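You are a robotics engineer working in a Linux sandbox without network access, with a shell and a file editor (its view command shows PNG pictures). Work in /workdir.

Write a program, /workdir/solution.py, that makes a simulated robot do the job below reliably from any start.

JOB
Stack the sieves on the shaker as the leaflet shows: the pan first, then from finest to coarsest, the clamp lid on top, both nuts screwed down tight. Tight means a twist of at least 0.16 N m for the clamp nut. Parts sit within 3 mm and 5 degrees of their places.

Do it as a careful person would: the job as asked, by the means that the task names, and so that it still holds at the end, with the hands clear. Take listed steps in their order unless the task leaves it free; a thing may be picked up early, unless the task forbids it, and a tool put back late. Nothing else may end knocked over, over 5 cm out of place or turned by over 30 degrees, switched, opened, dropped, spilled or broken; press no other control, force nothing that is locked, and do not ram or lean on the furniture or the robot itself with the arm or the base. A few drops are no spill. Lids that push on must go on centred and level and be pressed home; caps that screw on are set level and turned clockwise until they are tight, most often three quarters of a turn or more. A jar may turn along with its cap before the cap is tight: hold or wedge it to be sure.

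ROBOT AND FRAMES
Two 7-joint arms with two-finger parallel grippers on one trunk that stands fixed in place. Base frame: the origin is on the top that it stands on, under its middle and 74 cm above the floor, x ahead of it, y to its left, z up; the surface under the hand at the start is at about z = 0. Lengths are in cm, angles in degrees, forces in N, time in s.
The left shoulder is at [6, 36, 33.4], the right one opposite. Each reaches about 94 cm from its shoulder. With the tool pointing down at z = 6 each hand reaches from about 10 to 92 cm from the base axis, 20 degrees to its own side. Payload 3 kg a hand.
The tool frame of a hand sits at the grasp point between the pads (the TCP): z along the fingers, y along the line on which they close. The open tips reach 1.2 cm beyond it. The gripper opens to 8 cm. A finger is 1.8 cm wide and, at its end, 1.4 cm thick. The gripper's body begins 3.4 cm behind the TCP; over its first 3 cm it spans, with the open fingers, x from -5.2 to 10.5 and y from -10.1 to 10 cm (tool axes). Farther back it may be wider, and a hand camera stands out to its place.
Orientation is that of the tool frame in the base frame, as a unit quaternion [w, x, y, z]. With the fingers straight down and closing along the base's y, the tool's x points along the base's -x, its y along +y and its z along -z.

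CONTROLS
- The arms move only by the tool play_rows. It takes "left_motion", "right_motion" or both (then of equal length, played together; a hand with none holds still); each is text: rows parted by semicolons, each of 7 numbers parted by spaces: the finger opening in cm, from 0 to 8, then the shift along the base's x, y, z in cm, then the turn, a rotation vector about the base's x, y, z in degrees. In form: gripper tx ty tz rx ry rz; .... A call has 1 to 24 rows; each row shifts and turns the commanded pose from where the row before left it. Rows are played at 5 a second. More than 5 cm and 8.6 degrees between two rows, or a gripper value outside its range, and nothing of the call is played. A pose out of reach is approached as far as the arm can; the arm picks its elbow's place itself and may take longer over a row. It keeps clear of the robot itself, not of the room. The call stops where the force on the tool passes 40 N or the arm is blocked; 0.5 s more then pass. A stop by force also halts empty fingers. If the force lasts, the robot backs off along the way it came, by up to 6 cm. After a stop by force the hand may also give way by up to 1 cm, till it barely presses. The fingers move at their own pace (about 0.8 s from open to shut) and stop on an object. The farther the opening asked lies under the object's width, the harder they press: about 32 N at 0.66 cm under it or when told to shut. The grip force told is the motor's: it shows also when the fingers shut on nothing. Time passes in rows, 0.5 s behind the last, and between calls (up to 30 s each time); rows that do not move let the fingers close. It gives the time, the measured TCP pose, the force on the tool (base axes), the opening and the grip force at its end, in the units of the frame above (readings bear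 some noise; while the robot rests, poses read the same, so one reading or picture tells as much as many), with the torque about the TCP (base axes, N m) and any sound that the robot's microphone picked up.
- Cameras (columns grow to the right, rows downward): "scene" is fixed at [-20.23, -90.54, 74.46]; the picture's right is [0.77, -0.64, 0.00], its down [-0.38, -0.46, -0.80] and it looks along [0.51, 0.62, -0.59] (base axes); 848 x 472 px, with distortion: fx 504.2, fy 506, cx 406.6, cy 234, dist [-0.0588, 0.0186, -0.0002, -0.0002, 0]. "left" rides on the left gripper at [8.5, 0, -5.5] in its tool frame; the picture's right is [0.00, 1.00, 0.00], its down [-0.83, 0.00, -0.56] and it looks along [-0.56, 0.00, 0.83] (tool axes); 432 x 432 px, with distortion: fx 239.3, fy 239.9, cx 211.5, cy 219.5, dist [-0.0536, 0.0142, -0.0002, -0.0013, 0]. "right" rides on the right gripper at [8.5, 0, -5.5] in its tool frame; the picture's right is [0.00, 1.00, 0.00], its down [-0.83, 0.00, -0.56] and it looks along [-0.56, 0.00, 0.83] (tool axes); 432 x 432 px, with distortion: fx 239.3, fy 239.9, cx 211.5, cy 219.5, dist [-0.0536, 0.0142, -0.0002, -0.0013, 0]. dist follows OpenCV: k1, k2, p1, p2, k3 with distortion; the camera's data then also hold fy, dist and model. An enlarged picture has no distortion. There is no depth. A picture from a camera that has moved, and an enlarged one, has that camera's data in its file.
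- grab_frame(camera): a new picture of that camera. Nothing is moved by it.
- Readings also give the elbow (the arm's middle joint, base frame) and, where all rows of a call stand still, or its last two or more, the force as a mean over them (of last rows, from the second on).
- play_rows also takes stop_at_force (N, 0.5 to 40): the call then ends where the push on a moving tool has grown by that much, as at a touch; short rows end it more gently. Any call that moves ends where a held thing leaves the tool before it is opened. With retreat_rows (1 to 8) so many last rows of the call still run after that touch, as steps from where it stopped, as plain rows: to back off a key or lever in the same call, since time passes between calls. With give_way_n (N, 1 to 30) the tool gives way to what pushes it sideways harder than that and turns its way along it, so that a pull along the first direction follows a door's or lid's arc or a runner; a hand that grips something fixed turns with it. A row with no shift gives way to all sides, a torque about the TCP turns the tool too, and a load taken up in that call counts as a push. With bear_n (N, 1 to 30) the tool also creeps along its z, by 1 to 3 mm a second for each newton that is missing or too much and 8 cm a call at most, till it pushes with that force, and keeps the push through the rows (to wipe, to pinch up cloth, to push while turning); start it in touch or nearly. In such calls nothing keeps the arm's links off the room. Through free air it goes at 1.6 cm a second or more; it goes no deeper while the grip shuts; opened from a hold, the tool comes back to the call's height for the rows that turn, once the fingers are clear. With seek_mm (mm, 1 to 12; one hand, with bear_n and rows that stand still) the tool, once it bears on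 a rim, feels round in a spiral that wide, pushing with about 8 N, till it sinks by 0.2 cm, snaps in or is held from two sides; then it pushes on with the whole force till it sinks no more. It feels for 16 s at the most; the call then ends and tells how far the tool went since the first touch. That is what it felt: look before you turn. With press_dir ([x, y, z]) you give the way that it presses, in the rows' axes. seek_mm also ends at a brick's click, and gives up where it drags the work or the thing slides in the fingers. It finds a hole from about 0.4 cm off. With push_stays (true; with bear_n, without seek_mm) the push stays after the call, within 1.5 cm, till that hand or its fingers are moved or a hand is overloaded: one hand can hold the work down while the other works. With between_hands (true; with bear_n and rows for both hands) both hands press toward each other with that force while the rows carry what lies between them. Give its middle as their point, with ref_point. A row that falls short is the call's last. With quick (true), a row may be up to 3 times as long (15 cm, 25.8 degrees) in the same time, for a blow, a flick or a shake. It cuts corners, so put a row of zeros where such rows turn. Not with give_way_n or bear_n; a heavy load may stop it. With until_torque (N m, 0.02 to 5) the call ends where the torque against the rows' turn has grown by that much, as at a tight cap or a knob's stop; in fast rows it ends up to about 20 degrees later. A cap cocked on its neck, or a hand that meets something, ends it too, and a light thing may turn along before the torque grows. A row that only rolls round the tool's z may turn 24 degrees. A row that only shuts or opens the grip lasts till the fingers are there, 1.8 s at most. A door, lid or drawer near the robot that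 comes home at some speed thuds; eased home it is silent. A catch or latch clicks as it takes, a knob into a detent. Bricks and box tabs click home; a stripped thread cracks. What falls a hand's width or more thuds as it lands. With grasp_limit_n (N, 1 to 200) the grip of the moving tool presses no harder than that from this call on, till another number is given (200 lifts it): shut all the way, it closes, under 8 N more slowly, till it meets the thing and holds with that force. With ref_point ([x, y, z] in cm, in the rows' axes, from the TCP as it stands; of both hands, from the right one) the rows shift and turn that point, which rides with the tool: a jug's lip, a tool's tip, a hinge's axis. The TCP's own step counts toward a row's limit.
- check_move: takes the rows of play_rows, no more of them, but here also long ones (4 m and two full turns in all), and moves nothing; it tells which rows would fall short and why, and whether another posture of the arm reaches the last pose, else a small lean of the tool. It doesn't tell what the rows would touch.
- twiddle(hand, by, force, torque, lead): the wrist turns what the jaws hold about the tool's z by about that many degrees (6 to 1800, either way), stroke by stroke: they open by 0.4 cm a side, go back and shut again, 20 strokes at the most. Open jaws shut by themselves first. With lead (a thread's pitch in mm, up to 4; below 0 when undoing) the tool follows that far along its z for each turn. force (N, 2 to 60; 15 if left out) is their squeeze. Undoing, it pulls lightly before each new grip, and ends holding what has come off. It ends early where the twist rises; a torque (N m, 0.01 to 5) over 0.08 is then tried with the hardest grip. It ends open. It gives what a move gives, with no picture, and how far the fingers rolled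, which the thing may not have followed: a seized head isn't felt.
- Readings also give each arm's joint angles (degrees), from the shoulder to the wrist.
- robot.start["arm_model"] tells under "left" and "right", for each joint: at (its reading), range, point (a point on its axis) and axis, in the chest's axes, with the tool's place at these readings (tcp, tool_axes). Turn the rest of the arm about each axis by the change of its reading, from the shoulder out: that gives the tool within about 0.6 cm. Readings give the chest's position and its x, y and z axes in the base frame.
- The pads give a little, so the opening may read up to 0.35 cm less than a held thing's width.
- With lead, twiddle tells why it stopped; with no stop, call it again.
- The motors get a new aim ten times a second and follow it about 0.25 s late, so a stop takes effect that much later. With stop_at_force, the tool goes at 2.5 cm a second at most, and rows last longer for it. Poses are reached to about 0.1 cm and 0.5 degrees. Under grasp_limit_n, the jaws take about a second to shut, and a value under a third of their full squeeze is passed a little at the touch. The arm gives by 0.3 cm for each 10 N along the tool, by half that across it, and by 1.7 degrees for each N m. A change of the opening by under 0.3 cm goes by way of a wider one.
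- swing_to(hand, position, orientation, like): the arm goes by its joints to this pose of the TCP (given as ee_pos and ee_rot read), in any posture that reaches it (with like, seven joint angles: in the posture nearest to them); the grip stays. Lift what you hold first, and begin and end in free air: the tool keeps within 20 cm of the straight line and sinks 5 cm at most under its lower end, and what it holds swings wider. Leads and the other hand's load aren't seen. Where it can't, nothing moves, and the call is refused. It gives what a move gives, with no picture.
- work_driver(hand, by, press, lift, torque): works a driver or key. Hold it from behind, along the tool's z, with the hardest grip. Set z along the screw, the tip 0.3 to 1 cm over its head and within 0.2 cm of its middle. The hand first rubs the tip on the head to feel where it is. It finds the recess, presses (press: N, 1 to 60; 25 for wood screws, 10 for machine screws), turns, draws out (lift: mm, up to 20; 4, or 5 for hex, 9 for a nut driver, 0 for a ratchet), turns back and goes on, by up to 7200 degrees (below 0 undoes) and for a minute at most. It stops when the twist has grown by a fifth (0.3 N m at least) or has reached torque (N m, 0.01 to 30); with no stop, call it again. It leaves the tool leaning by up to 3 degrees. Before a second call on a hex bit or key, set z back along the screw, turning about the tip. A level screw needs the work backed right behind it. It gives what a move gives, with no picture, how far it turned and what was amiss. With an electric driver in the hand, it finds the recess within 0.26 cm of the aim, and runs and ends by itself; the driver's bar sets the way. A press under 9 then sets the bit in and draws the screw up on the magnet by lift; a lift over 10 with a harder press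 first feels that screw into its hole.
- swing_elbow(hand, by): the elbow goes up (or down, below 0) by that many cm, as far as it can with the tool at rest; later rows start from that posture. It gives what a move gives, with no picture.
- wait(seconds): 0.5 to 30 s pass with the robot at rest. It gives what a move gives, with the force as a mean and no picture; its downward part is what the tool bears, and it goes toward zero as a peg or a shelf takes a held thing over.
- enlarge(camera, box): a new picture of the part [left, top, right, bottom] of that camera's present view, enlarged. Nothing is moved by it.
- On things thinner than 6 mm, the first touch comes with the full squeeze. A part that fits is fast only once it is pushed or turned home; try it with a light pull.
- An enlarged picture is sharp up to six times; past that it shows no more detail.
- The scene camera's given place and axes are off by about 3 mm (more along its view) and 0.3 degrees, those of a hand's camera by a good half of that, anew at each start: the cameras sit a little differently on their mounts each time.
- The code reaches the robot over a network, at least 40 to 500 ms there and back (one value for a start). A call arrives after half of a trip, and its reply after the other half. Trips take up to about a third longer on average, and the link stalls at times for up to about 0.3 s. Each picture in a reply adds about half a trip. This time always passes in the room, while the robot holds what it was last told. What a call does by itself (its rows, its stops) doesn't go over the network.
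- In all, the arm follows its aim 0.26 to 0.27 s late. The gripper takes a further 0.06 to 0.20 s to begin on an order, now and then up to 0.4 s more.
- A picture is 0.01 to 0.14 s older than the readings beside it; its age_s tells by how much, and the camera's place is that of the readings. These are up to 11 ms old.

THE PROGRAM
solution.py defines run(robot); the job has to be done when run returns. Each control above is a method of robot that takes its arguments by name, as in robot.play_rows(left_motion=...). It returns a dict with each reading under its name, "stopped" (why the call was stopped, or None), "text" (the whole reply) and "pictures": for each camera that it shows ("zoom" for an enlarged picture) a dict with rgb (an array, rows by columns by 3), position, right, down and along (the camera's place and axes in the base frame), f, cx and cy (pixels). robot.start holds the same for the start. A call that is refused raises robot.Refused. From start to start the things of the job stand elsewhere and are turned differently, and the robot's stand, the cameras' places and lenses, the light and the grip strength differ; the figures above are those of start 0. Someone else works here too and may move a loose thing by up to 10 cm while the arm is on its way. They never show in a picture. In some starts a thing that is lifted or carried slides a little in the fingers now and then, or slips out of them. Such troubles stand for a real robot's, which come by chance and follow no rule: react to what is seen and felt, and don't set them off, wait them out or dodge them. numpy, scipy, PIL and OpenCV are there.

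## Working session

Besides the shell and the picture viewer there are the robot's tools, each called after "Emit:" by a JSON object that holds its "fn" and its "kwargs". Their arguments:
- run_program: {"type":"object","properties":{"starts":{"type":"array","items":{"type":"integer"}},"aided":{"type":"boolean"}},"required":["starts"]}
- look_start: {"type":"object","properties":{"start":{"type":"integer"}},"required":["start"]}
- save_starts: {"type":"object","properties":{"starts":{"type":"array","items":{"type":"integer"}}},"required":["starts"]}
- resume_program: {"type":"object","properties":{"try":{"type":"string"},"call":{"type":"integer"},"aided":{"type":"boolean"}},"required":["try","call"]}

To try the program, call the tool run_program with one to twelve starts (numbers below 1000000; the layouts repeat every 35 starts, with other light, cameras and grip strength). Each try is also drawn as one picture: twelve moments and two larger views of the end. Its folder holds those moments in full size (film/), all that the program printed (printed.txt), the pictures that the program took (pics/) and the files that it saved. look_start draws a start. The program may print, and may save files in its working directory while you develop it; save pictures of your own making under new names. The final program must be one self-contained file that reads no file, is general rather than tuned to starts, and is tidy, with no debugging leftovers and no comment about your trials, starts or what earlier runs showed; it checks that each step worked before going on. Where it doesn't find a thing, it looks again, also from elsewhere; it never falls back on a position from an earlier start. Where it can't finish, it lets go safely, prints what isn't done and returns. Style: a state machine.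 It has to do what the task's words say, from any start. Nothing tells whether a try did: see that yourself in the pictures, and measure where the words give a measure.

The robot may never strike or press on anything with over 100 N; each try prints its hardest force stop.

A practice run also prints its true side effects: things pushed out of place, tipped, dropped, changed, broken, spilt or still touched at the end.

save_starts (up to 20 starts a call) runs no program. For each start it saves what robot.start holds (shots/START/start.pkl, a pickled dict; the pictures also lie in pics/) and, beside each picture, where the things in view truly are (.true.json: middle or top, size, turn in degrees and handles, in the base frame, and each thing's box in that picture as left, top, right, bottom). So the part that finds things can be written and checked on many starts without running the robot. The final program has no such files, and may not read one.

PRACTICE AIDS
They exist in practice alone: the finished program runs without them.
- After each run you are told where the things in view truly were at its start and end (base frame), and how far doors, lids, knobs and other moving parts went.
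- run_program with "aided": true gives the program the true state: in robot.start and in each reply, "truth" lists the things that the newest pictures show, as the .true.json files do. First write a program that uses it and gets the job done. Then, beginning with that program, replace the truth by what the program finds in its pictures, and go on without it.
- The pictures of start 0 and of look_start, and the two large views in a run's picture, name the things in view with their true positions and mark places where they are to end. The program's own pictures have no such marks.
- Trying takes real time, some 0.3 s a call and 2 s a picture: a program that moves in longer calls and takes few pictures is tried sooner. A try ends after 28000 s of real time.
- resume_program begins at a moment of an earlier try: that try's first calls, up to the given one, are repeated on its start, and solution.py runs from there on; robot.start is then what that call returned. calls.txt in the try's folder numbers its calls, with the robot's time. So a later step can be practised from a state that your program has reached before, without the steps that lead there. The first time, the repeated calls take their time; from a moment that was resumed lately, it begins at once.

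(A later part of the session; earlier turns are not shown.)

View /workdir/v.png

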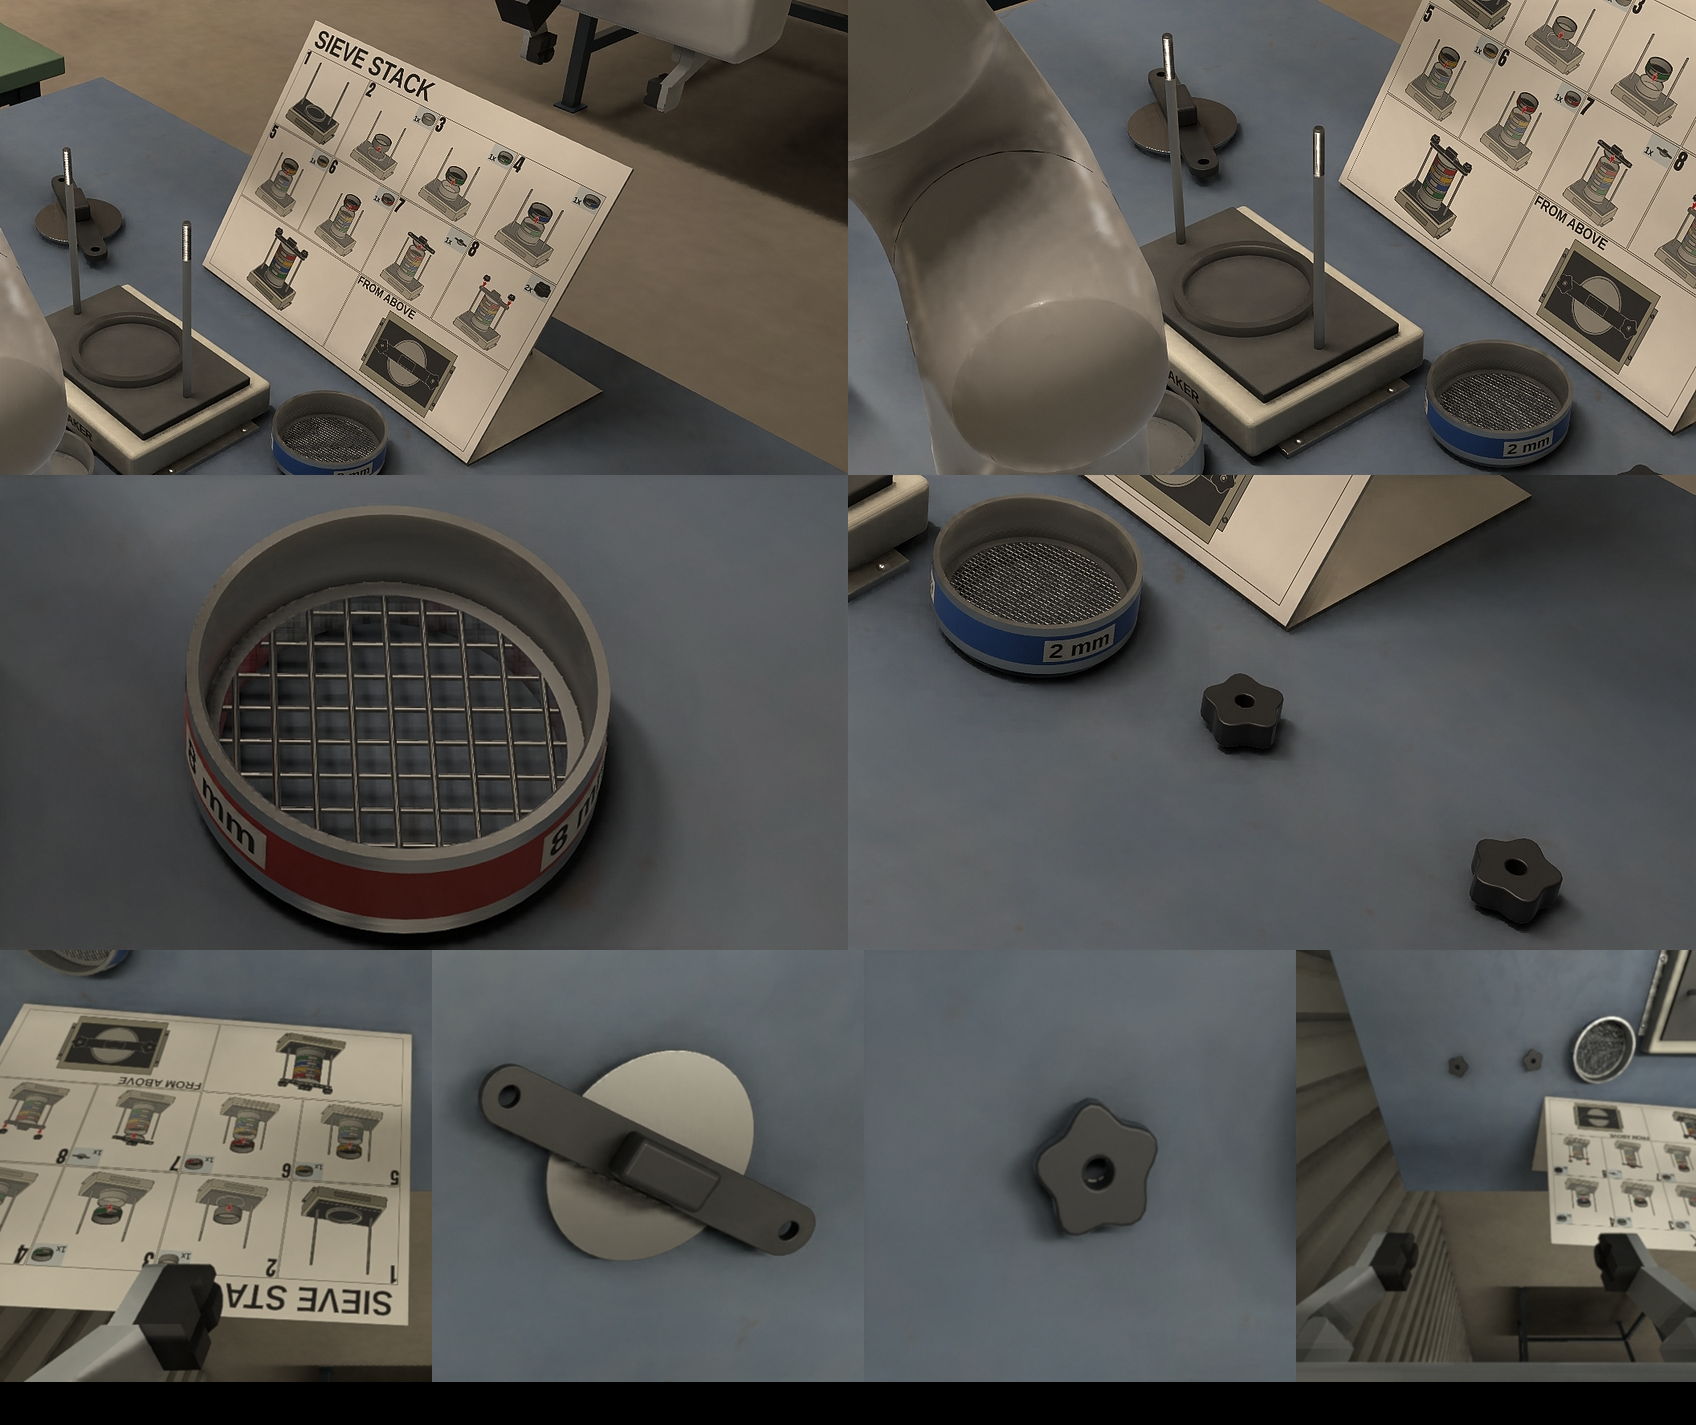

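View /workdir/sheet1.png

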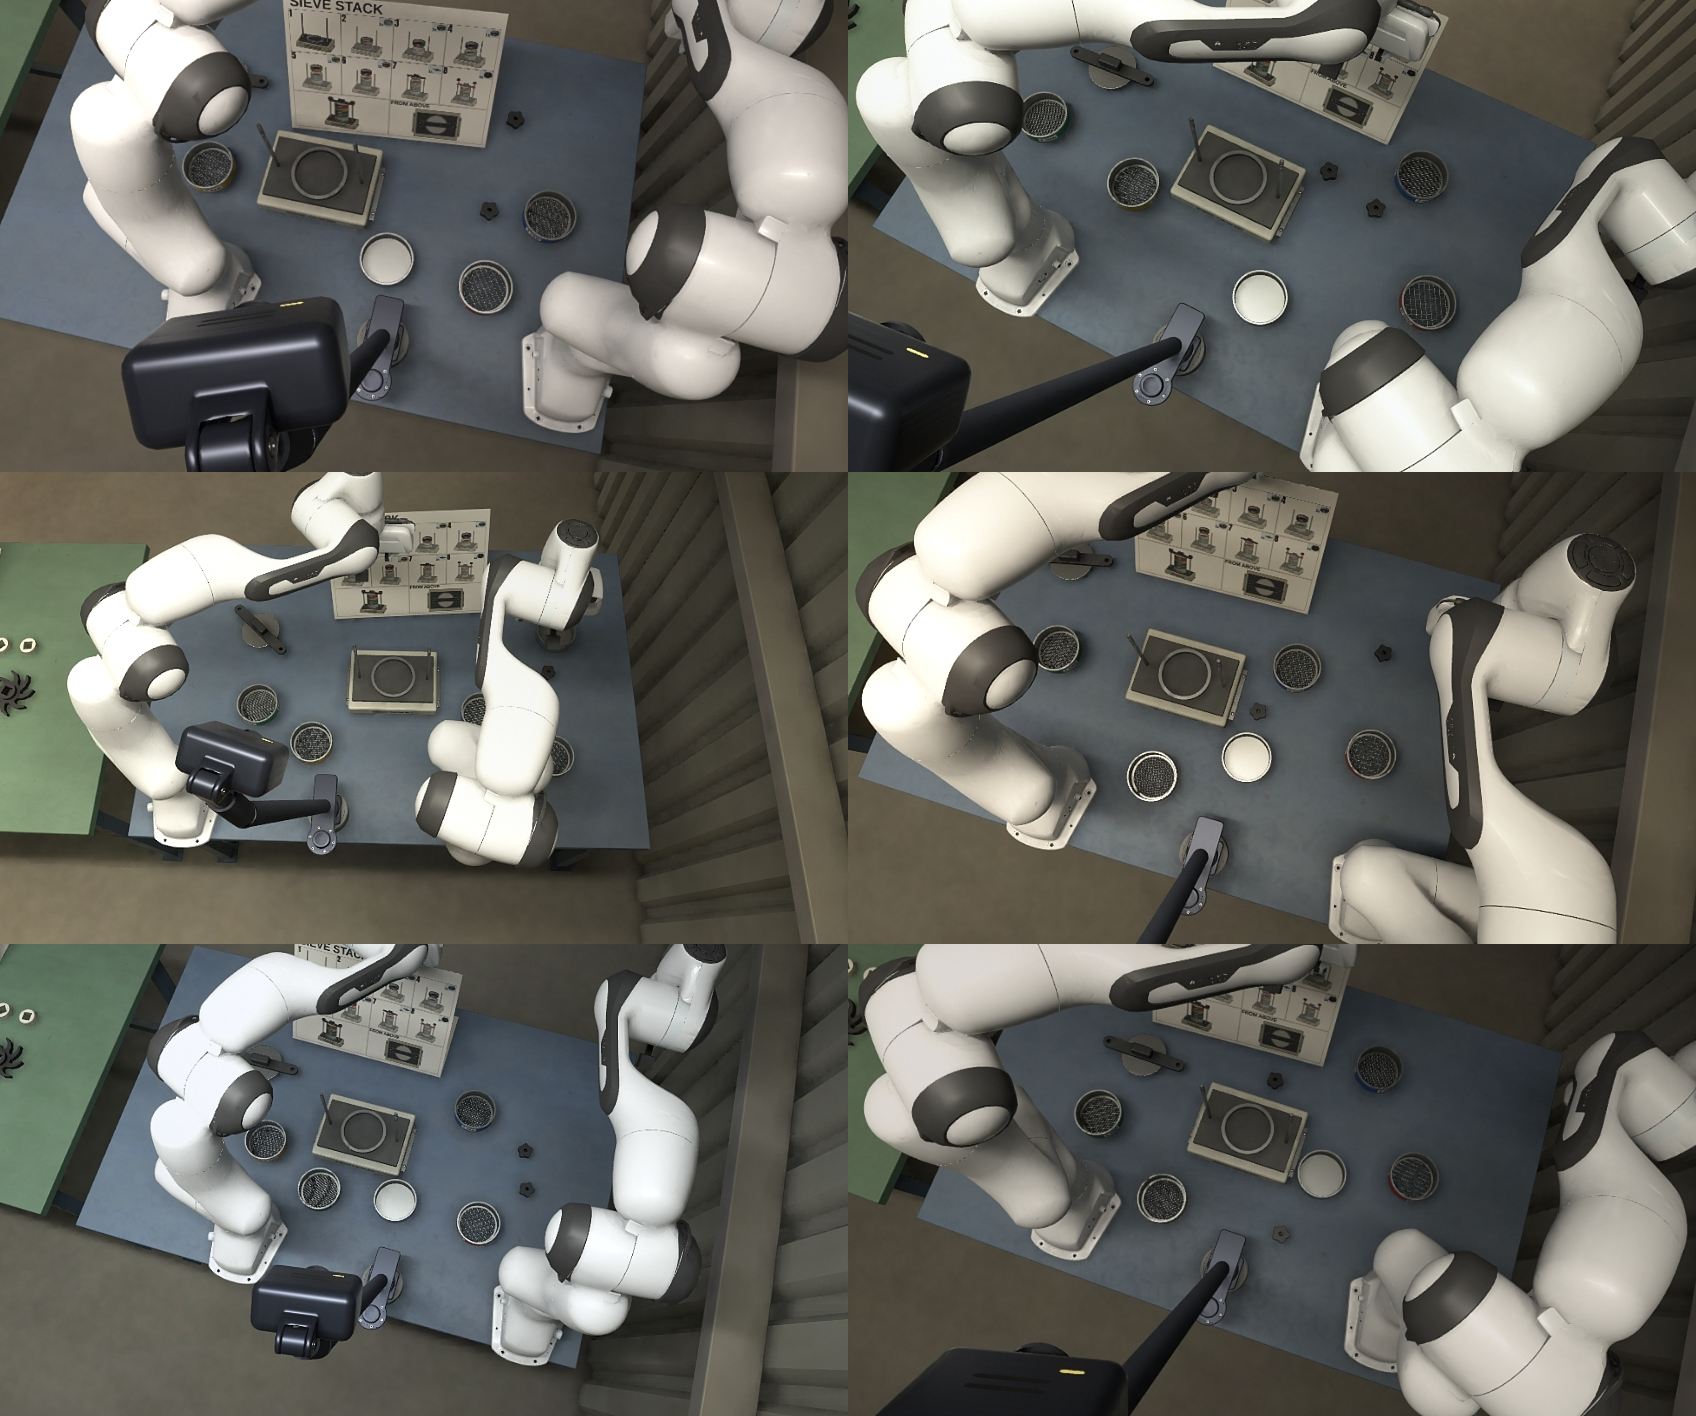

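View /workdir/sheet3.png

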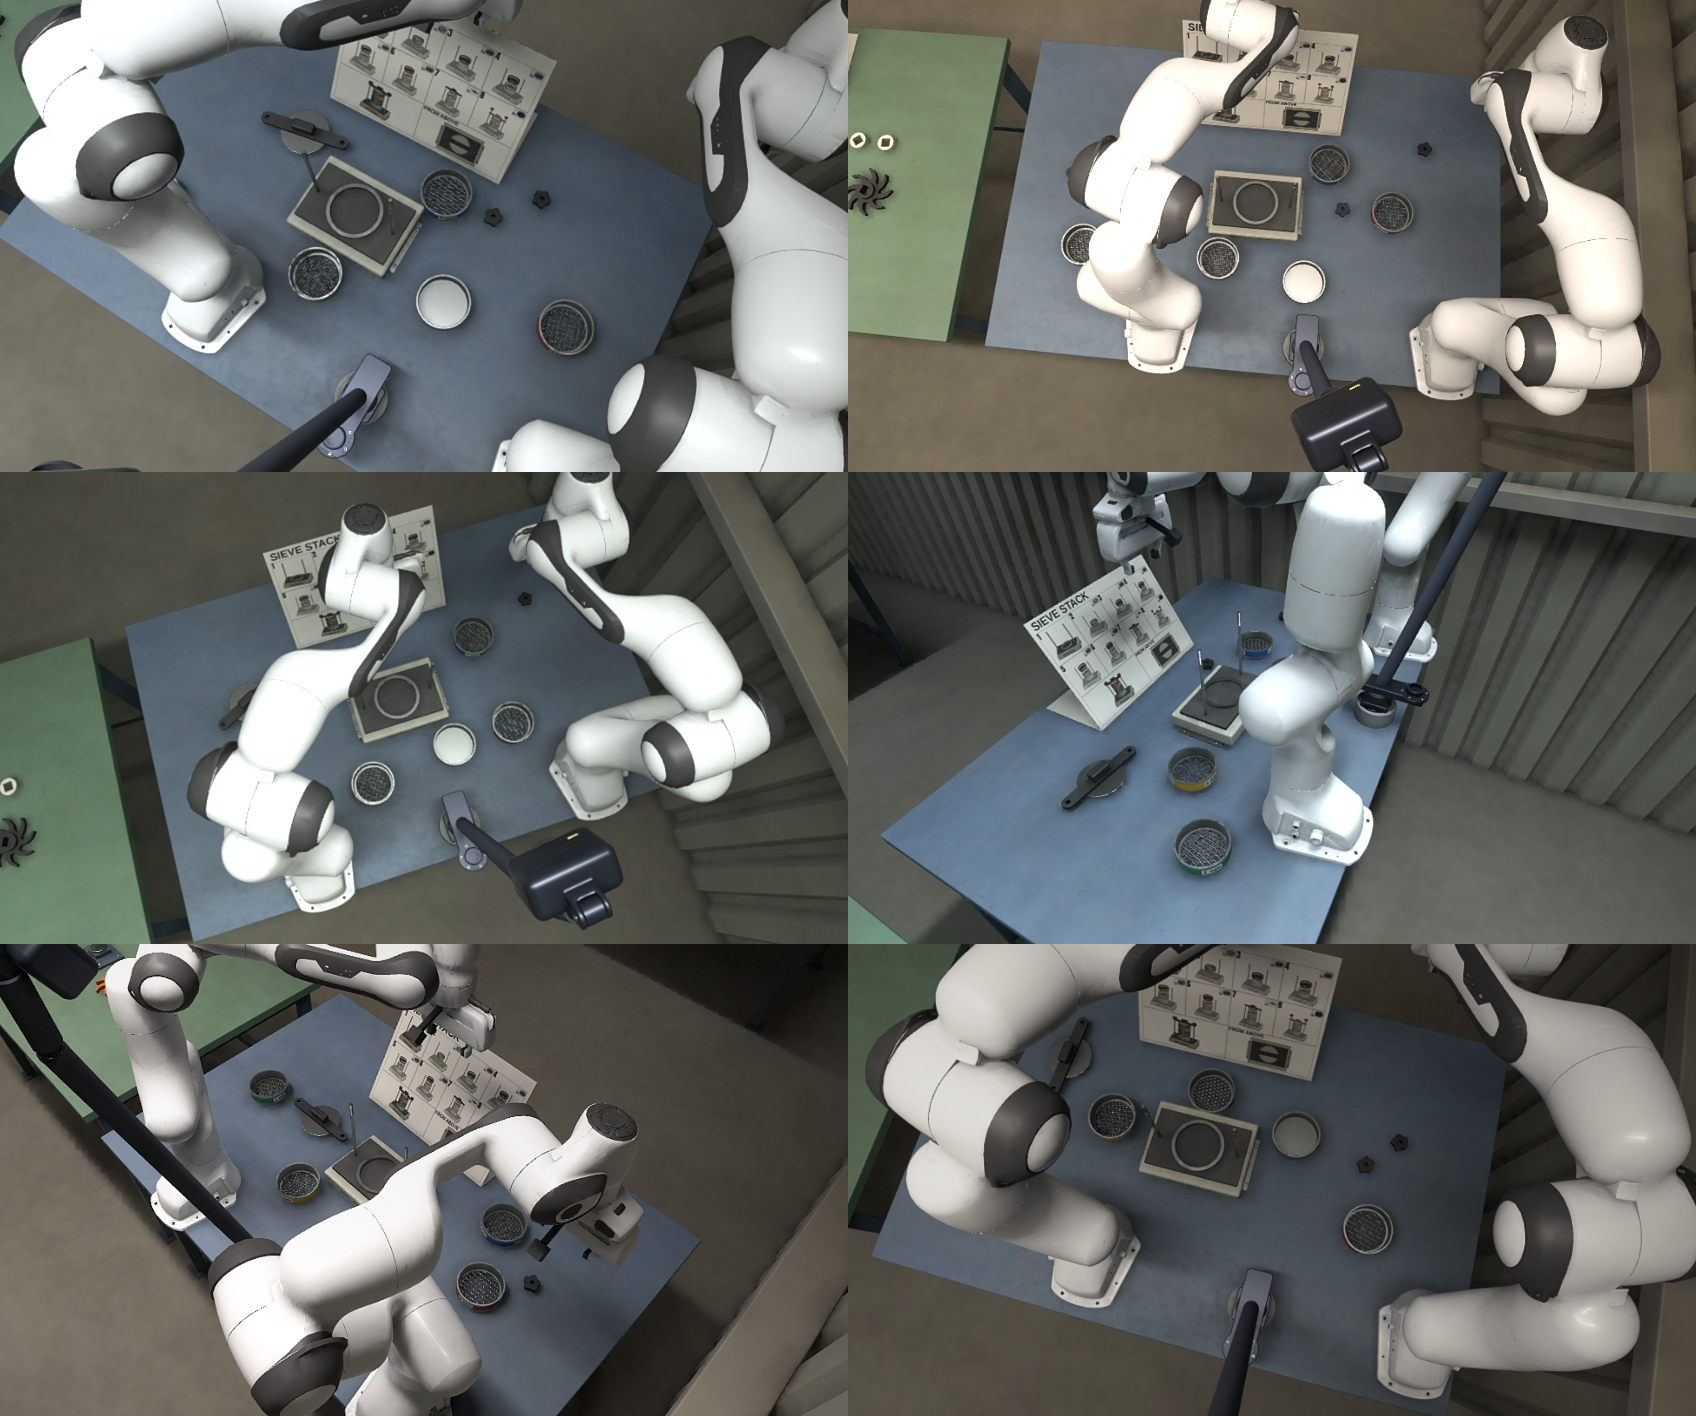

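```bash
cd /workdir; python3 -c "
import numpy,scipy,cv2,PIL;print(numpy.__version__,scipy.__version__,cv2.__version__,PIL.__version__)"; pip list 2>/dev/null | head -30
mkdir -p dev; cat > dev/lib0.py <<'E'
import numpy as np, pickle, time
from scipy.spatial.transform import Rotation as Rot
def q2R(q): return Rot.from_quat([q[1],q[2],q[3],q[0]]).as_matrix()
def R2q(R):
    x,y,z,w=Rot.from_matrix(R).as_quat(); return [float(w),float(x),float(y),float(z)]
def rv(v): return Rot.from_rotvec(np.radians(v)).as_matrix()
DOWN=np.diag([-1.,1,-1])
def tool(yaw=0,pitch=0,roll=0):
    # pitch>0 turns the camera's view towards straight down
    return rv([0,0,yaw])@rv([0,pitch,0])@rv([roll,0,0])@DOWN
CAM=np.array([8.5,0,-5.5])
class Bot:
    def __init__(s,robot):
        s.r=robot; s.st=dict(robot.start); s.grip={'left':8,'right':8}; s.n=0
    def up(s,r):
        s.st.update(r); s.last=r; return r
    def pos(s,h): return np.array(s.st[h+'_ee_pos'],float)
    def R(s,h): return q2R(s.st[h+'_ee_rot'])
    def show(s,h,tag=''):
        st=s.st
        print(tag,h,'t',st['clock'],'pos',st[h+'_ee_pos'],'rot',st[h+'_ee_rot'],'F',st[h+'_force'],'T',st[h+'_torque'],'w',st[h+'_grip_width'],'gf',st[h+'_grip_force'],'q',st[h+'_joint angles'],'stop',s.last.get('stopped'))
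        extra=[l for l in s.last['text'].split('\n') if not any(l.startswith(k) for k in('clock','left_','right_','chest','left joints','right joints'))]
        if extra: print('    ',extra)
    def rows(s,h,d,w=(0,0,0),step=4.,astep=7.,grip=None,n=None):
        if grip is not None: s.grip[h]=grip
        d=np.array(d,float); w=np.array(w,float)
        n=n or max(1,int(np.ceil(max(np.linalg.norm(d)/step,np.linalg.norm(w)/astep))))
        return ['%.2f %.4f %.4f %.4f %.4f %.4f %.4f'%(s.grip[h],*(d/n),*(w/n))]*n
    def play(s,h,rows,**k):
        for i in range(0,len(rows),24):
            r=s.up(s.r.play_rows(**{h+'_motion':';'.join(rows[i:i+24])},**k))
            if r['stopped']: break
        return r
    def rel(s,h,d,w=(0,0,0),step=4.,astep=7.,grip=None,n=None,**k):
        return s.play(h,s.rows(h,d,w,step,astep,grip,n),**k)
    def go(s,h,p,R=None,step=4.,astep=7.,grip=None,**k):
        w=np.zeros(3) if R is None else np.degrees(Rot.from_matrix(R@s.R(h).T).as_rotvec())
        return s.rel(h,np.array(p)-s.pos(h),w,step,astep,grip,**k)
    def camgo(s,h,c,R,**k):
        return s.go(h,np.array(c)-R@CAM,R,**k)
    def pic(s,cam):
        return s.r.grab_frame(camera=cam)['pictures'][cam]
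    def zoom(s,cam,box):
        return s.r.enlarge(camera=cam,box=[int(round(b)) for b in box])['pictures']['zoom']
    def zoomat(s,cam,P,rad):
        if cam=='scene': c=s.r.start['pictures']['scene']; pos,A=c['position'],np.array([c['right'],c['down'],c['along']])
        else:
            c=s.r.start['pictures'][cam]; R=s.R(cam); pos=s.pos(cam)+R@CAM
            A=np.array([[0,1,0],[-.8264,0,-.5631],[-.5631,0,.8264]])@R.T
        v=A@(np.array(P)-pos); x,y=v[0]/v[2],v[1]/v[2]; r2=x*x+y*y; k=1+c['dist'][0]*r2+c['dist'][1]*r2*r2
        u=c['f']*x*k+c['cx']; w=c['fy']*y*k+c['cy']; h=c['f']*rad/v[2]
        H,W=c['rgb'].shape[:2]
        return s.zoom(cam,[max(0,u-h),max(0,w-h),min(W,u+h),min(H,w+h)])
E
cat > dev/e1.py <<'E'
def run(robot):
    b=Bot(robot)
    b.go('left',[35,62,45],tool(30)); b.show('left')
    S=np.array([33,17,0.])
    for c,R in [([22,0,45],tool(45,15)),([33,10,50],tool(90,30)),([33,17,45],tool(0,34)),([15,17,42],tool(0,10)),([40,-15,22],tool(100,-25))]:
        b.camgo('right',c,R); b.show('right')
        b.pic('right'); b.zoomat('right',S+[0,0,10],16)
    b.camgo('right',[40,-15,45],tool(90,0)); b.show('right')
    b.go('left',[40,25,42],tool(0)); b.show('left')
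    b.camgo('right',[37,-12,50],tool(90,-50)); b.show('right')
    b.pic('right'); b.zoomat('right',[37,25,50],17)
    b.go('left',[40,25,42],tool(-90)); b.show('left')
    b.pic('right'); b.zoomat('right',[40,25,50],17)
    b.rel('left',[0,0,0],grip=1); b.zoomat('right',[40,25,50],17)
    b.pic('left')
    b.rel('left',[0,0,0],grip=0); b.show('left');b.pic('left'); b.zoomat('left',b.pos('left'),3)
E
cat dev/lib0.py dev/e1.py > solution.py
```

```text
2.3.5 1.16.1 4.12.0 12.3.0
```

Emit:
{"fn": "run_program", "kwargs": {"starts": [1]}}

```text
start 1: the program ran to its end; ended at 34 s after 30 calls; force stops 0; side effects: none; picture: runs/005_start1/film.png
truly, at the start (base frame, cm): sieve pan middle [22.6, -5.8, 1.9], turned -95.0 degrees; finest sieve middle [18.5, 51.1, 1.9], turned -80.0 degrees; fine sieve middle [37.6, -12.4, 1.9], turned -55.0 degrees; coarse sieve middle [18.4, 23.3, 1.9], turned -46.0 degrees; coarsest sieve middle [20.9, -24.9, 1.9], turned 92.0 degrees; clamp lid middle [36.5, 47.0, 2.1], turned -90.0 degrees; clamp nut middle [47.6, 1.3, 1.0], turned -125.0 degrees; clamp nut middle [51.3, -26.2, 1.0], turned 109.0 degrees; leaflet middle [67.1, 14.3, 13.3], turned -91.0 degrees
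truly, at the end (base frame, cm): sieve pan middle [22.6, -5.8, 1.9], turned -95.0 degrees; finest sieve middle [18.5, 51.1, 1.9], turned -80.0 degrees; fine sieve middle [37.6, -12.4, 1.9], turned -55.0 degrees; coarse sieve middle [18.4, 23.3, 1.9], turned -46.0 degrees; coarsest sieve middle [20.9, -24.9, 1.9], turned 92.0 degrees; clamp lid middle [36.5, 47.0, 2.1], turned -90.0 degrees; clamp nut middle [47.6, 1.3, 1.0], turned -125.0 degrees; clamp nut middle [51.3, -26.2, 1.0], turned 109.0 degrees; leaflet middle [67.1, 14.3, 13.3], turned -91.0 degrees
 left t 4.4 pos [35.32, 62.06, 44.98] rot [0.0, -0.256, 0.967, -0.002] F [-0.2, -0.4, 0.9] T [0.0, 0.0, -0.06] w 8.0 gf 0.1 q [-2.7, -36.1, -29.9, 130.5, -17.1, 82.2, 4.5] stop None
 right t 7.1 pos [26.61, 4.93, 37.13] rot [-0.122, -0.378, 0.916, -0.049] F [0.9, 0.9, 0.3] T [0.03, 0.0, -0.01] w 8.0 gf 0.1 q [27.2, -9.7, 32.2, 119.7, 8.8, 83.3, 11.4] stop None
 right t 9.4 pos [33.07, 14.43, 41.27] rot [0.181, 0.684, -0.683, 0.181] F [-0.1, -0.2, -0.8] T [0.04, -0.02, -0.03] w 8.0 gf 0.0 q [39.0, 26.0, 37.3, 74.1, -23.7, 113.4, -16.6] stop None
 right t 13.0 pos [37.03, 17.17, 35.74] rot [-0.292, 0.001, 0.956, -0.001] F [-0.1, -0.5, 0.4] T [0.0, -0.02, 0.02] w 8.0 gf 0.1 q [31.5, 26.7, 25.3, 81.4, 16.7, 93.9, 54.7] stop None
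 right t 14.7 pos [22.35, 16.92, 35.3] rot [-0.088, -0.002, 0.996, -0.001] F [0.5, 0.0, 0.5] T [-0.05, 0.02, 0.05] w 8.0 gf 0.1 q [40.0, 2.6, 30.3, 112.2, 8.7, 69.4, 66.8] stop None
 right t 18.9 pos [38.4, -5.29, 20.36] rot [-0.138, 0.747, -0.629, -0.166] F [0.3, 0.4, -0.5] T [-0.01, -0.02, -0.02] w 8.0 gf 0.0 q [42.4, -7.8, -1.7, 151.7, 44.8, 30.7, -97.2] stop None
 right t 21.1 pos [39.76, -6.62, 39.21] rot [0.001, -0.707, 0.707, 0.0] F [-0.9, 0.2, -0.3] T [-0.03, -0.03, -0.02] w 8.0 gf 0.1 q [31.1, -19.9, 8.9, 130.6, 3.3, 69.0, -51.8] stop None
 left t 24.4 pos [39.89, 25.26, 42.14] rot [0.0, -0.003, 1.0, 0.002] F [-0.1, 0.9, 0.5] T [0.02, -0.02, 0.03] w 8.0 gf 0.0 q [18.3, -37.1, -0.5, 140.3, -0.5, 76.9, 18.4] stop None
 right t 26.7 pos [37.16, -2.29, 53.27] rot [0.297, -0.642, 0.642, 0.297] F [-1.1, 0.1, -1.0] T [0.01, 0.0, 0.02] w 8.0 gf 0.1 q [42.9, -35.1, -5.2, 136.3, 44.4, 53.3, -71.6] stop None
 left t 30.9 pos [39.94, 24.61, 41.99] rot [0.001, 0.707, 0.708, 0.001] F [0.0, -1.1, -0.5] T [-0.02, 0.0, 0.0] w 8.0 gf 0.0 q [39.5, -38.6, -16.4, 140.1, -10.5, 77.4, -61.1] stop None
 left t 34.0 pos [39.95, 24.61, 41.97] rot [0.001, 0.707, 0.708, 0.001] F [-0.4, -0.3, 0.5] T [-0.01, 0.01, -0.04] w 0.0 gf 28.3 q [39.5, -38.6, -16.5, 140.1, -10.5, 77.4, -61.1] stop None
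```

```bash
cd /workdir; cat > dev/sheet.py <<'E'
import sys,glob,cv2,numpy as np,os
# usage: sheet.py rundir [from to] [cols]
d=sys.argv[1]; a=int(sys.argv[2]) if len(sys.argv)>2 else 1; b=int(sys.argv[3]) if len(sys.argv)>3 else 9999
cols=int(sys.argv[4]) if len(sys.argv)>4 else 4
ims=[]
for f in sorted(glob.glob(d+'/pics/*.png')):
    n=os.path.basename(f); k=int(n.split('_')[0])
    if a<=k<=b:
        im=cv2.imread(f)
        if im.shape[:2]!=(432,432):
            s=432/im.shape[0]; im=cv2.resize(im,None,fx=s,fy=s); w=im.shape[1]; im=im[:432,(w-432)//2:(w-432)//2+432].copy()
        cv2.putText(im,n[:-4],(3,14),0,.5,(0,255,255),1); ims.append(im)
while len(ims)%cols: ims.append(ims[0]*0)
cv2.imwrite('/workdir/v.png',np.vstack([np.hstack(ims[i:i+cols]) for i in range(0,len(ims),cols)]))
E
python3 dev/sheet.py runs/005_start1
```

```text
(no output)
```

View /workdir/v.png

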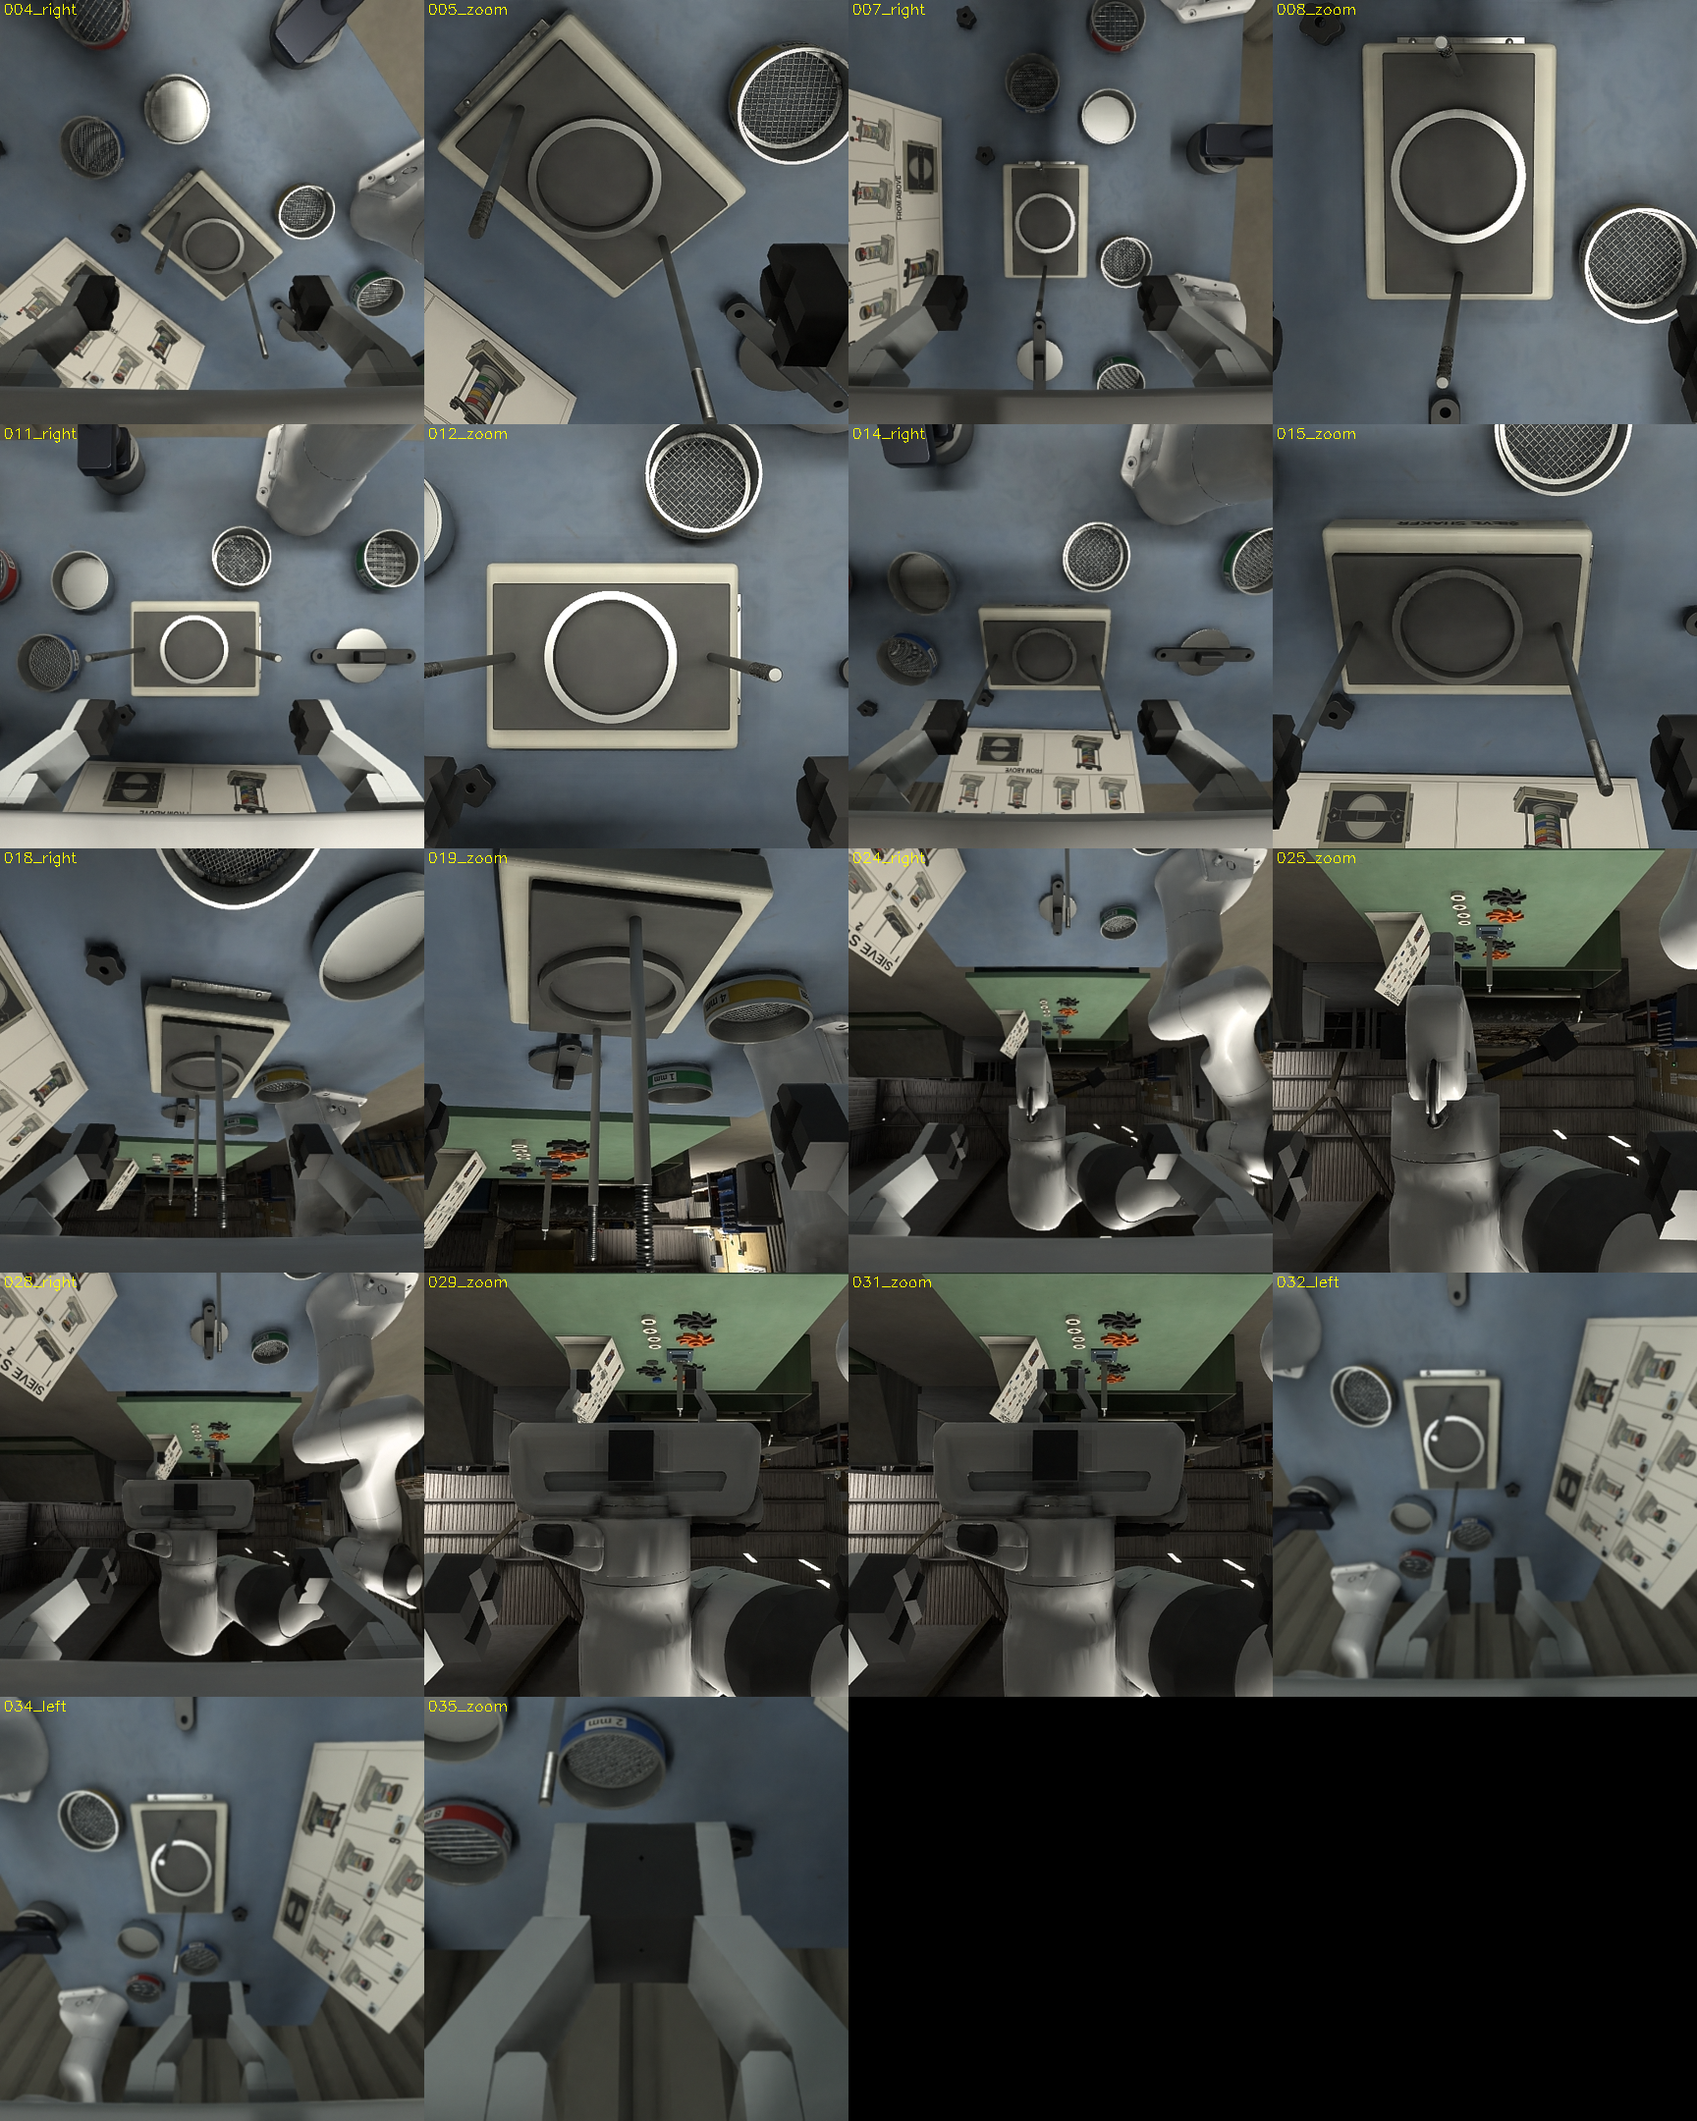

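```bash
cd /workdir; cat > dev/cam.py <<'E'
import json,cv2,numpy as np
def load(path):
    d=json.load(open(path+'.json')); d={k:(np.array(v) if isinstance(v,list) else v) for k,v in d.items()}
    d['rgb']=cv2.imread(path+'.png')[:,:,::-1].copy(); return d
def proj(c,P):
    v=(np.atleast_2d(P)-c['position'])@np.array([c['right'],c['down'],c['along']]).T
    x,y=v[:,0]/v[:,2],v[:,1]/v[:,2]
    if 'dist' in c:
        k1,k2,p1,p2,k3=c['dist']; r2=x*x+y*y; k=1+k1*r2+k2*r2*r2
        x,y=x*k+2*p1*x*y+p2*(r2+2*x*x),y*k+p1*(r2+2*y*y)+2*p2*x*y
    return np.stack([c['f']*x+c['cx'],c.get('fy',c['f'])*y+c['cy']],1)
def ray(c,uv):
    x,y=(uv[0]-c['cx'])/c['f'],(uv[1]-c['cy'])/c.get('fy',c['f'])
    if 'dist' in c:
        x,y=cv2.undistortPoints(np.array([[[x,y]]],float),np.eye(3),c['dist'])[0,0]
    d=c['right']*x+c['down']*y+c['along']; return d/np.linalg.norm(d)
def tri(obs):
    A=np.zeros((3,3));b=np.zeros(3)
    for c,uv in obs:
        d=ray(c,uv); M=np.eye(3)-np.outer(d,d); A+=M; b+=M@c['position']
    P=np.linalg.solve(A,b); return P.round(2),[ (proj(c,P)[0]-uv).round(1).tolist() for c,uv in obs]
def onz(c,uv,z):
    d=ray(c,uv); return c['position']+d*(z-c['position'][2])/d[2]
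E
cat > dev/m1.py <<'E'
from cam import *
p='/workdir/runs/005_start1/pics/'
c={k:load(p+k+'_zoom') for k in('005','008','012','015','019')}
s=1728/1725
def U(x,y): return np.array([(x*s)%432,(y*s)%432])
print('tipL',tri([(c['008'],U(1466,389)),(c['012'],U(789,686)),(c['015'],U(1633,803))]))
print('tipR',tri([(c['008'],U(1465,43)),(c['005'],U(484,237))]))
print('footL',tri([(c['008'],U(1481,280)),(c['012'],U(723,668)),(c['015'],U(1583,637)),(c['005'],U(674,242))]))
print('footR',tri([(c['012'],U(519,668)),(c['015'],U(1381,636)),(c['005'],U(526,112))]))
print('ring',tri([(c['008'],U(1482,179)),(c['012'],U(621,668)),(c['015'],U(1482,637)),(c['005'],U(604,181))]))
for uv in[(553,668),(563,668),(678,668),(688,668)]: print(onz(c['012'],U(*uv),5.6).round(2))
for uv in[(501,593),(742,593),(742,741),(501,741)]: print(onz(c['012'],U(*uv),4.8).round(2))
for uv in[(495,573),(750,573),(750,761),(495,761)]: print(onz(c['012'],U(*uv),3.7).round(2))
print('deck corner',tri([(c['008'],U(1565,298)),(c['012'],U(742,593)),(c['015'],U(1616,563)),(c['005'],U(740,208))]))
print('base corner',tri([(c['008'],U(1579,304)),(c['012'],U(750,573)),(c['005'],U(757,192))]))
E
cd dev; python3 m1.py
```

```text
tipL (array([35.03, 23.73, 23.3 ]), [[3.4, -1.4], [-0.7, 3.7], [1.9, 0.7]])
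tipR (array([35.13,  6.08, 23.3 ]), [[0.3, 0.5], [-0.7, -0.0]])
footL (array([35.09, 23.7 ,  4.68]), [[3.4, -0.1], [0.1, 2.9], [0.2, -0.2], [-0.6, 0.3]])
footR (array([34.97,  5.98,  4.98]), [[-0.5, 1.9], [-0.7, 0.7], [2.7, -1.3]])
ring (array([35.05, 14.85,  4.94]), [[2.5, -0.6], [0.2, 2.7], [0.2, 0.5], [0.7, -0.5]])
[34.78  9.09  5.6 ]
[34.78  9.94  5.6 ]
[34.79 19.72  5.6 ]
[34.79 20.57  5.6 ]
[28.31  4.43  4.8 ]
[28.33 25.32  4.8 ]
[41.17 25.32  4.8 ]
[41.15  4.39  4.8 ]
[26.39  3.55  3.7 ]
[26.42 26.26  3.7 ]
[43.18 26.26  3.7 ]
[43.16  3.51  3.7 ]
deck corner (array([28.33, 25.53,  4.48]), [[-2.7, 1.8], [1.6, 0.4], [-5.4, 0.4], [4.1, -1.3]])
base corner (array([26.6 , 26.32,  3.06]), [[0.9, -1.0], [-1.0, 3.1], [3.0, 0.3]])
```

```bash
cd /workdir; cat > dev/e2.py <<'E'
def run(robot):
    b=Bot(robot)
    def go2(h,p,R,**k):
        b.go(h,p,R,**k); b.show(h,'a %s'%(np.round(p,2),))
        b.up(robot.wait(seconds=1)); b.show(h,'w')
        b.go(h,p,R,**k); b.show(h,'b')
    b.go('left',[38,45,40],tool(0))
    go2('right',[37.6-5.15,-12.4,15],tool(90),grip=3)
    b.pic('right'); b.zoomat('right',[37.6,-12.4,3],7)
    go2('right',[37.6-5.15,-12.4,6],tool(90),grip=3)
    b.rel('right',[0,0,-3.4],stop_at_force=5); b.show('right')
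    b.rel('right',[0,0,0],grip=0); b.show('right')
    b.pic('right')
    b.rel('right',[0,0,3]); b.show('right')
    b.pic('right')
    b.up(robot.wait(seconds=3)); b.show('right','w')
    b.rel('right',[0,0,35]); b.show('right')
    b.pic('right')
    C=b.pos('right')+[5.15,0,-0.7]
    b.camgo('left',C+[0,28,0],tool(-90,-56)); b.show('left')
    b.pic('left'); b.zoomat('left',C,7); b.zoomat('left',C+[-4,0,0],3.5);b.zoomat('left',C+[4,0,0],3.5)
    b.camgo('left',C+[0,26,-10],tool(-90,-70)); b.show('left')
    b.zoomat('left',C,7)
    b.camgo('left',C+[0,26,15],tool(-90,-30)); b.show('left')
    b.zoomat('left',C,7)
    b.rel('right',[0,0,-35]); b.rel('right',[0,0,-4],stop_at_force=3); b.show('right')
    b.rel('right',[0,0,0],grip=3); b.rel('right',[0,0,30]);
    b.go('left',[38,45,40],tool(0))
    b.go('left',[36.5,47,15],tool(90),grip=5); b.show('left');b.pic('left');b.zoomat('left',[36.5,47,2],11)
    b.go('left',[36.5,47,6],tool(90),grip=5); b.go('left',[36.5,47,3.3],tool(90),stop_at_force=4); b.show('left')
    b.rel('left',[0,0,0],grip=0); b.show('left');b.pic('left')
    b.rel('left',[0,0,37]); b.go('left',[40,25,40],tool(0)); b.show('left');b.pic('left')
    b.up(robot.wait(seconds=3)); b.show('left','w')
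    C=b.pos('left')+[0,0,-1.2]
    b.go('right',[40,-20,40],tool(90))
    b.camgo('right',C+[0,-28,0],tool(90,-56),grip=8); b.show('right')
    b.zoomat('right',C,11); b.zoomat('right',C+[-4,0,0],4);b.zoomat('right',C+[7,0,0],4)
    b.camgo('right',C+[0,-26,-9],tool(90,-70)); b.show('right')
    b.zoomat('right',C,11)
    b.go('left',[36.5,47,35],tool(90)); b.go('left',[36.5,47,5],tool(90)); b.rel('left',[0,0,-3],stop_at_force=3);b.show('left')
    b.rel('left',[0,0,0],grip=5);b.rel('left',[0,0,35]); b.go('left',[38,45,40],tool(0))
    b.go('right',[45,-26,30],tool(0)); b.go('right',[51.3,-26.2,6],tool(0),grip=6);b.pic('right');b.zoomat('right',[51.3,-26.2,2],3)
    b.go('right',[51.3,-26.2,1.7],tool(0),stop_at_force=4);b.show('right')
    b.rel('right',[0,0,0],grip=0); b.show('right');b.pic('right')
    b.rel('right',[0,0,38]); b.go('right',[40,-10,40],tool(90));b.pic('right');b.zoomat('right',b.pos('right'),3)
    C=b.pos('right')+[0,0,-.7]
    b.camgo('left',C+[0,28,0],tool(-90,-56),grip=8); b.show('left');b.zoomat('left',C,3.5)
    b.camgo('left',C+[0,26,-10],tool(-90,-70)); b.show('left');b.zoomat('left',C,3.5)
E
cat dev/lib0.py dev/e2.py > solution.py
```

```text
(no output)
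```

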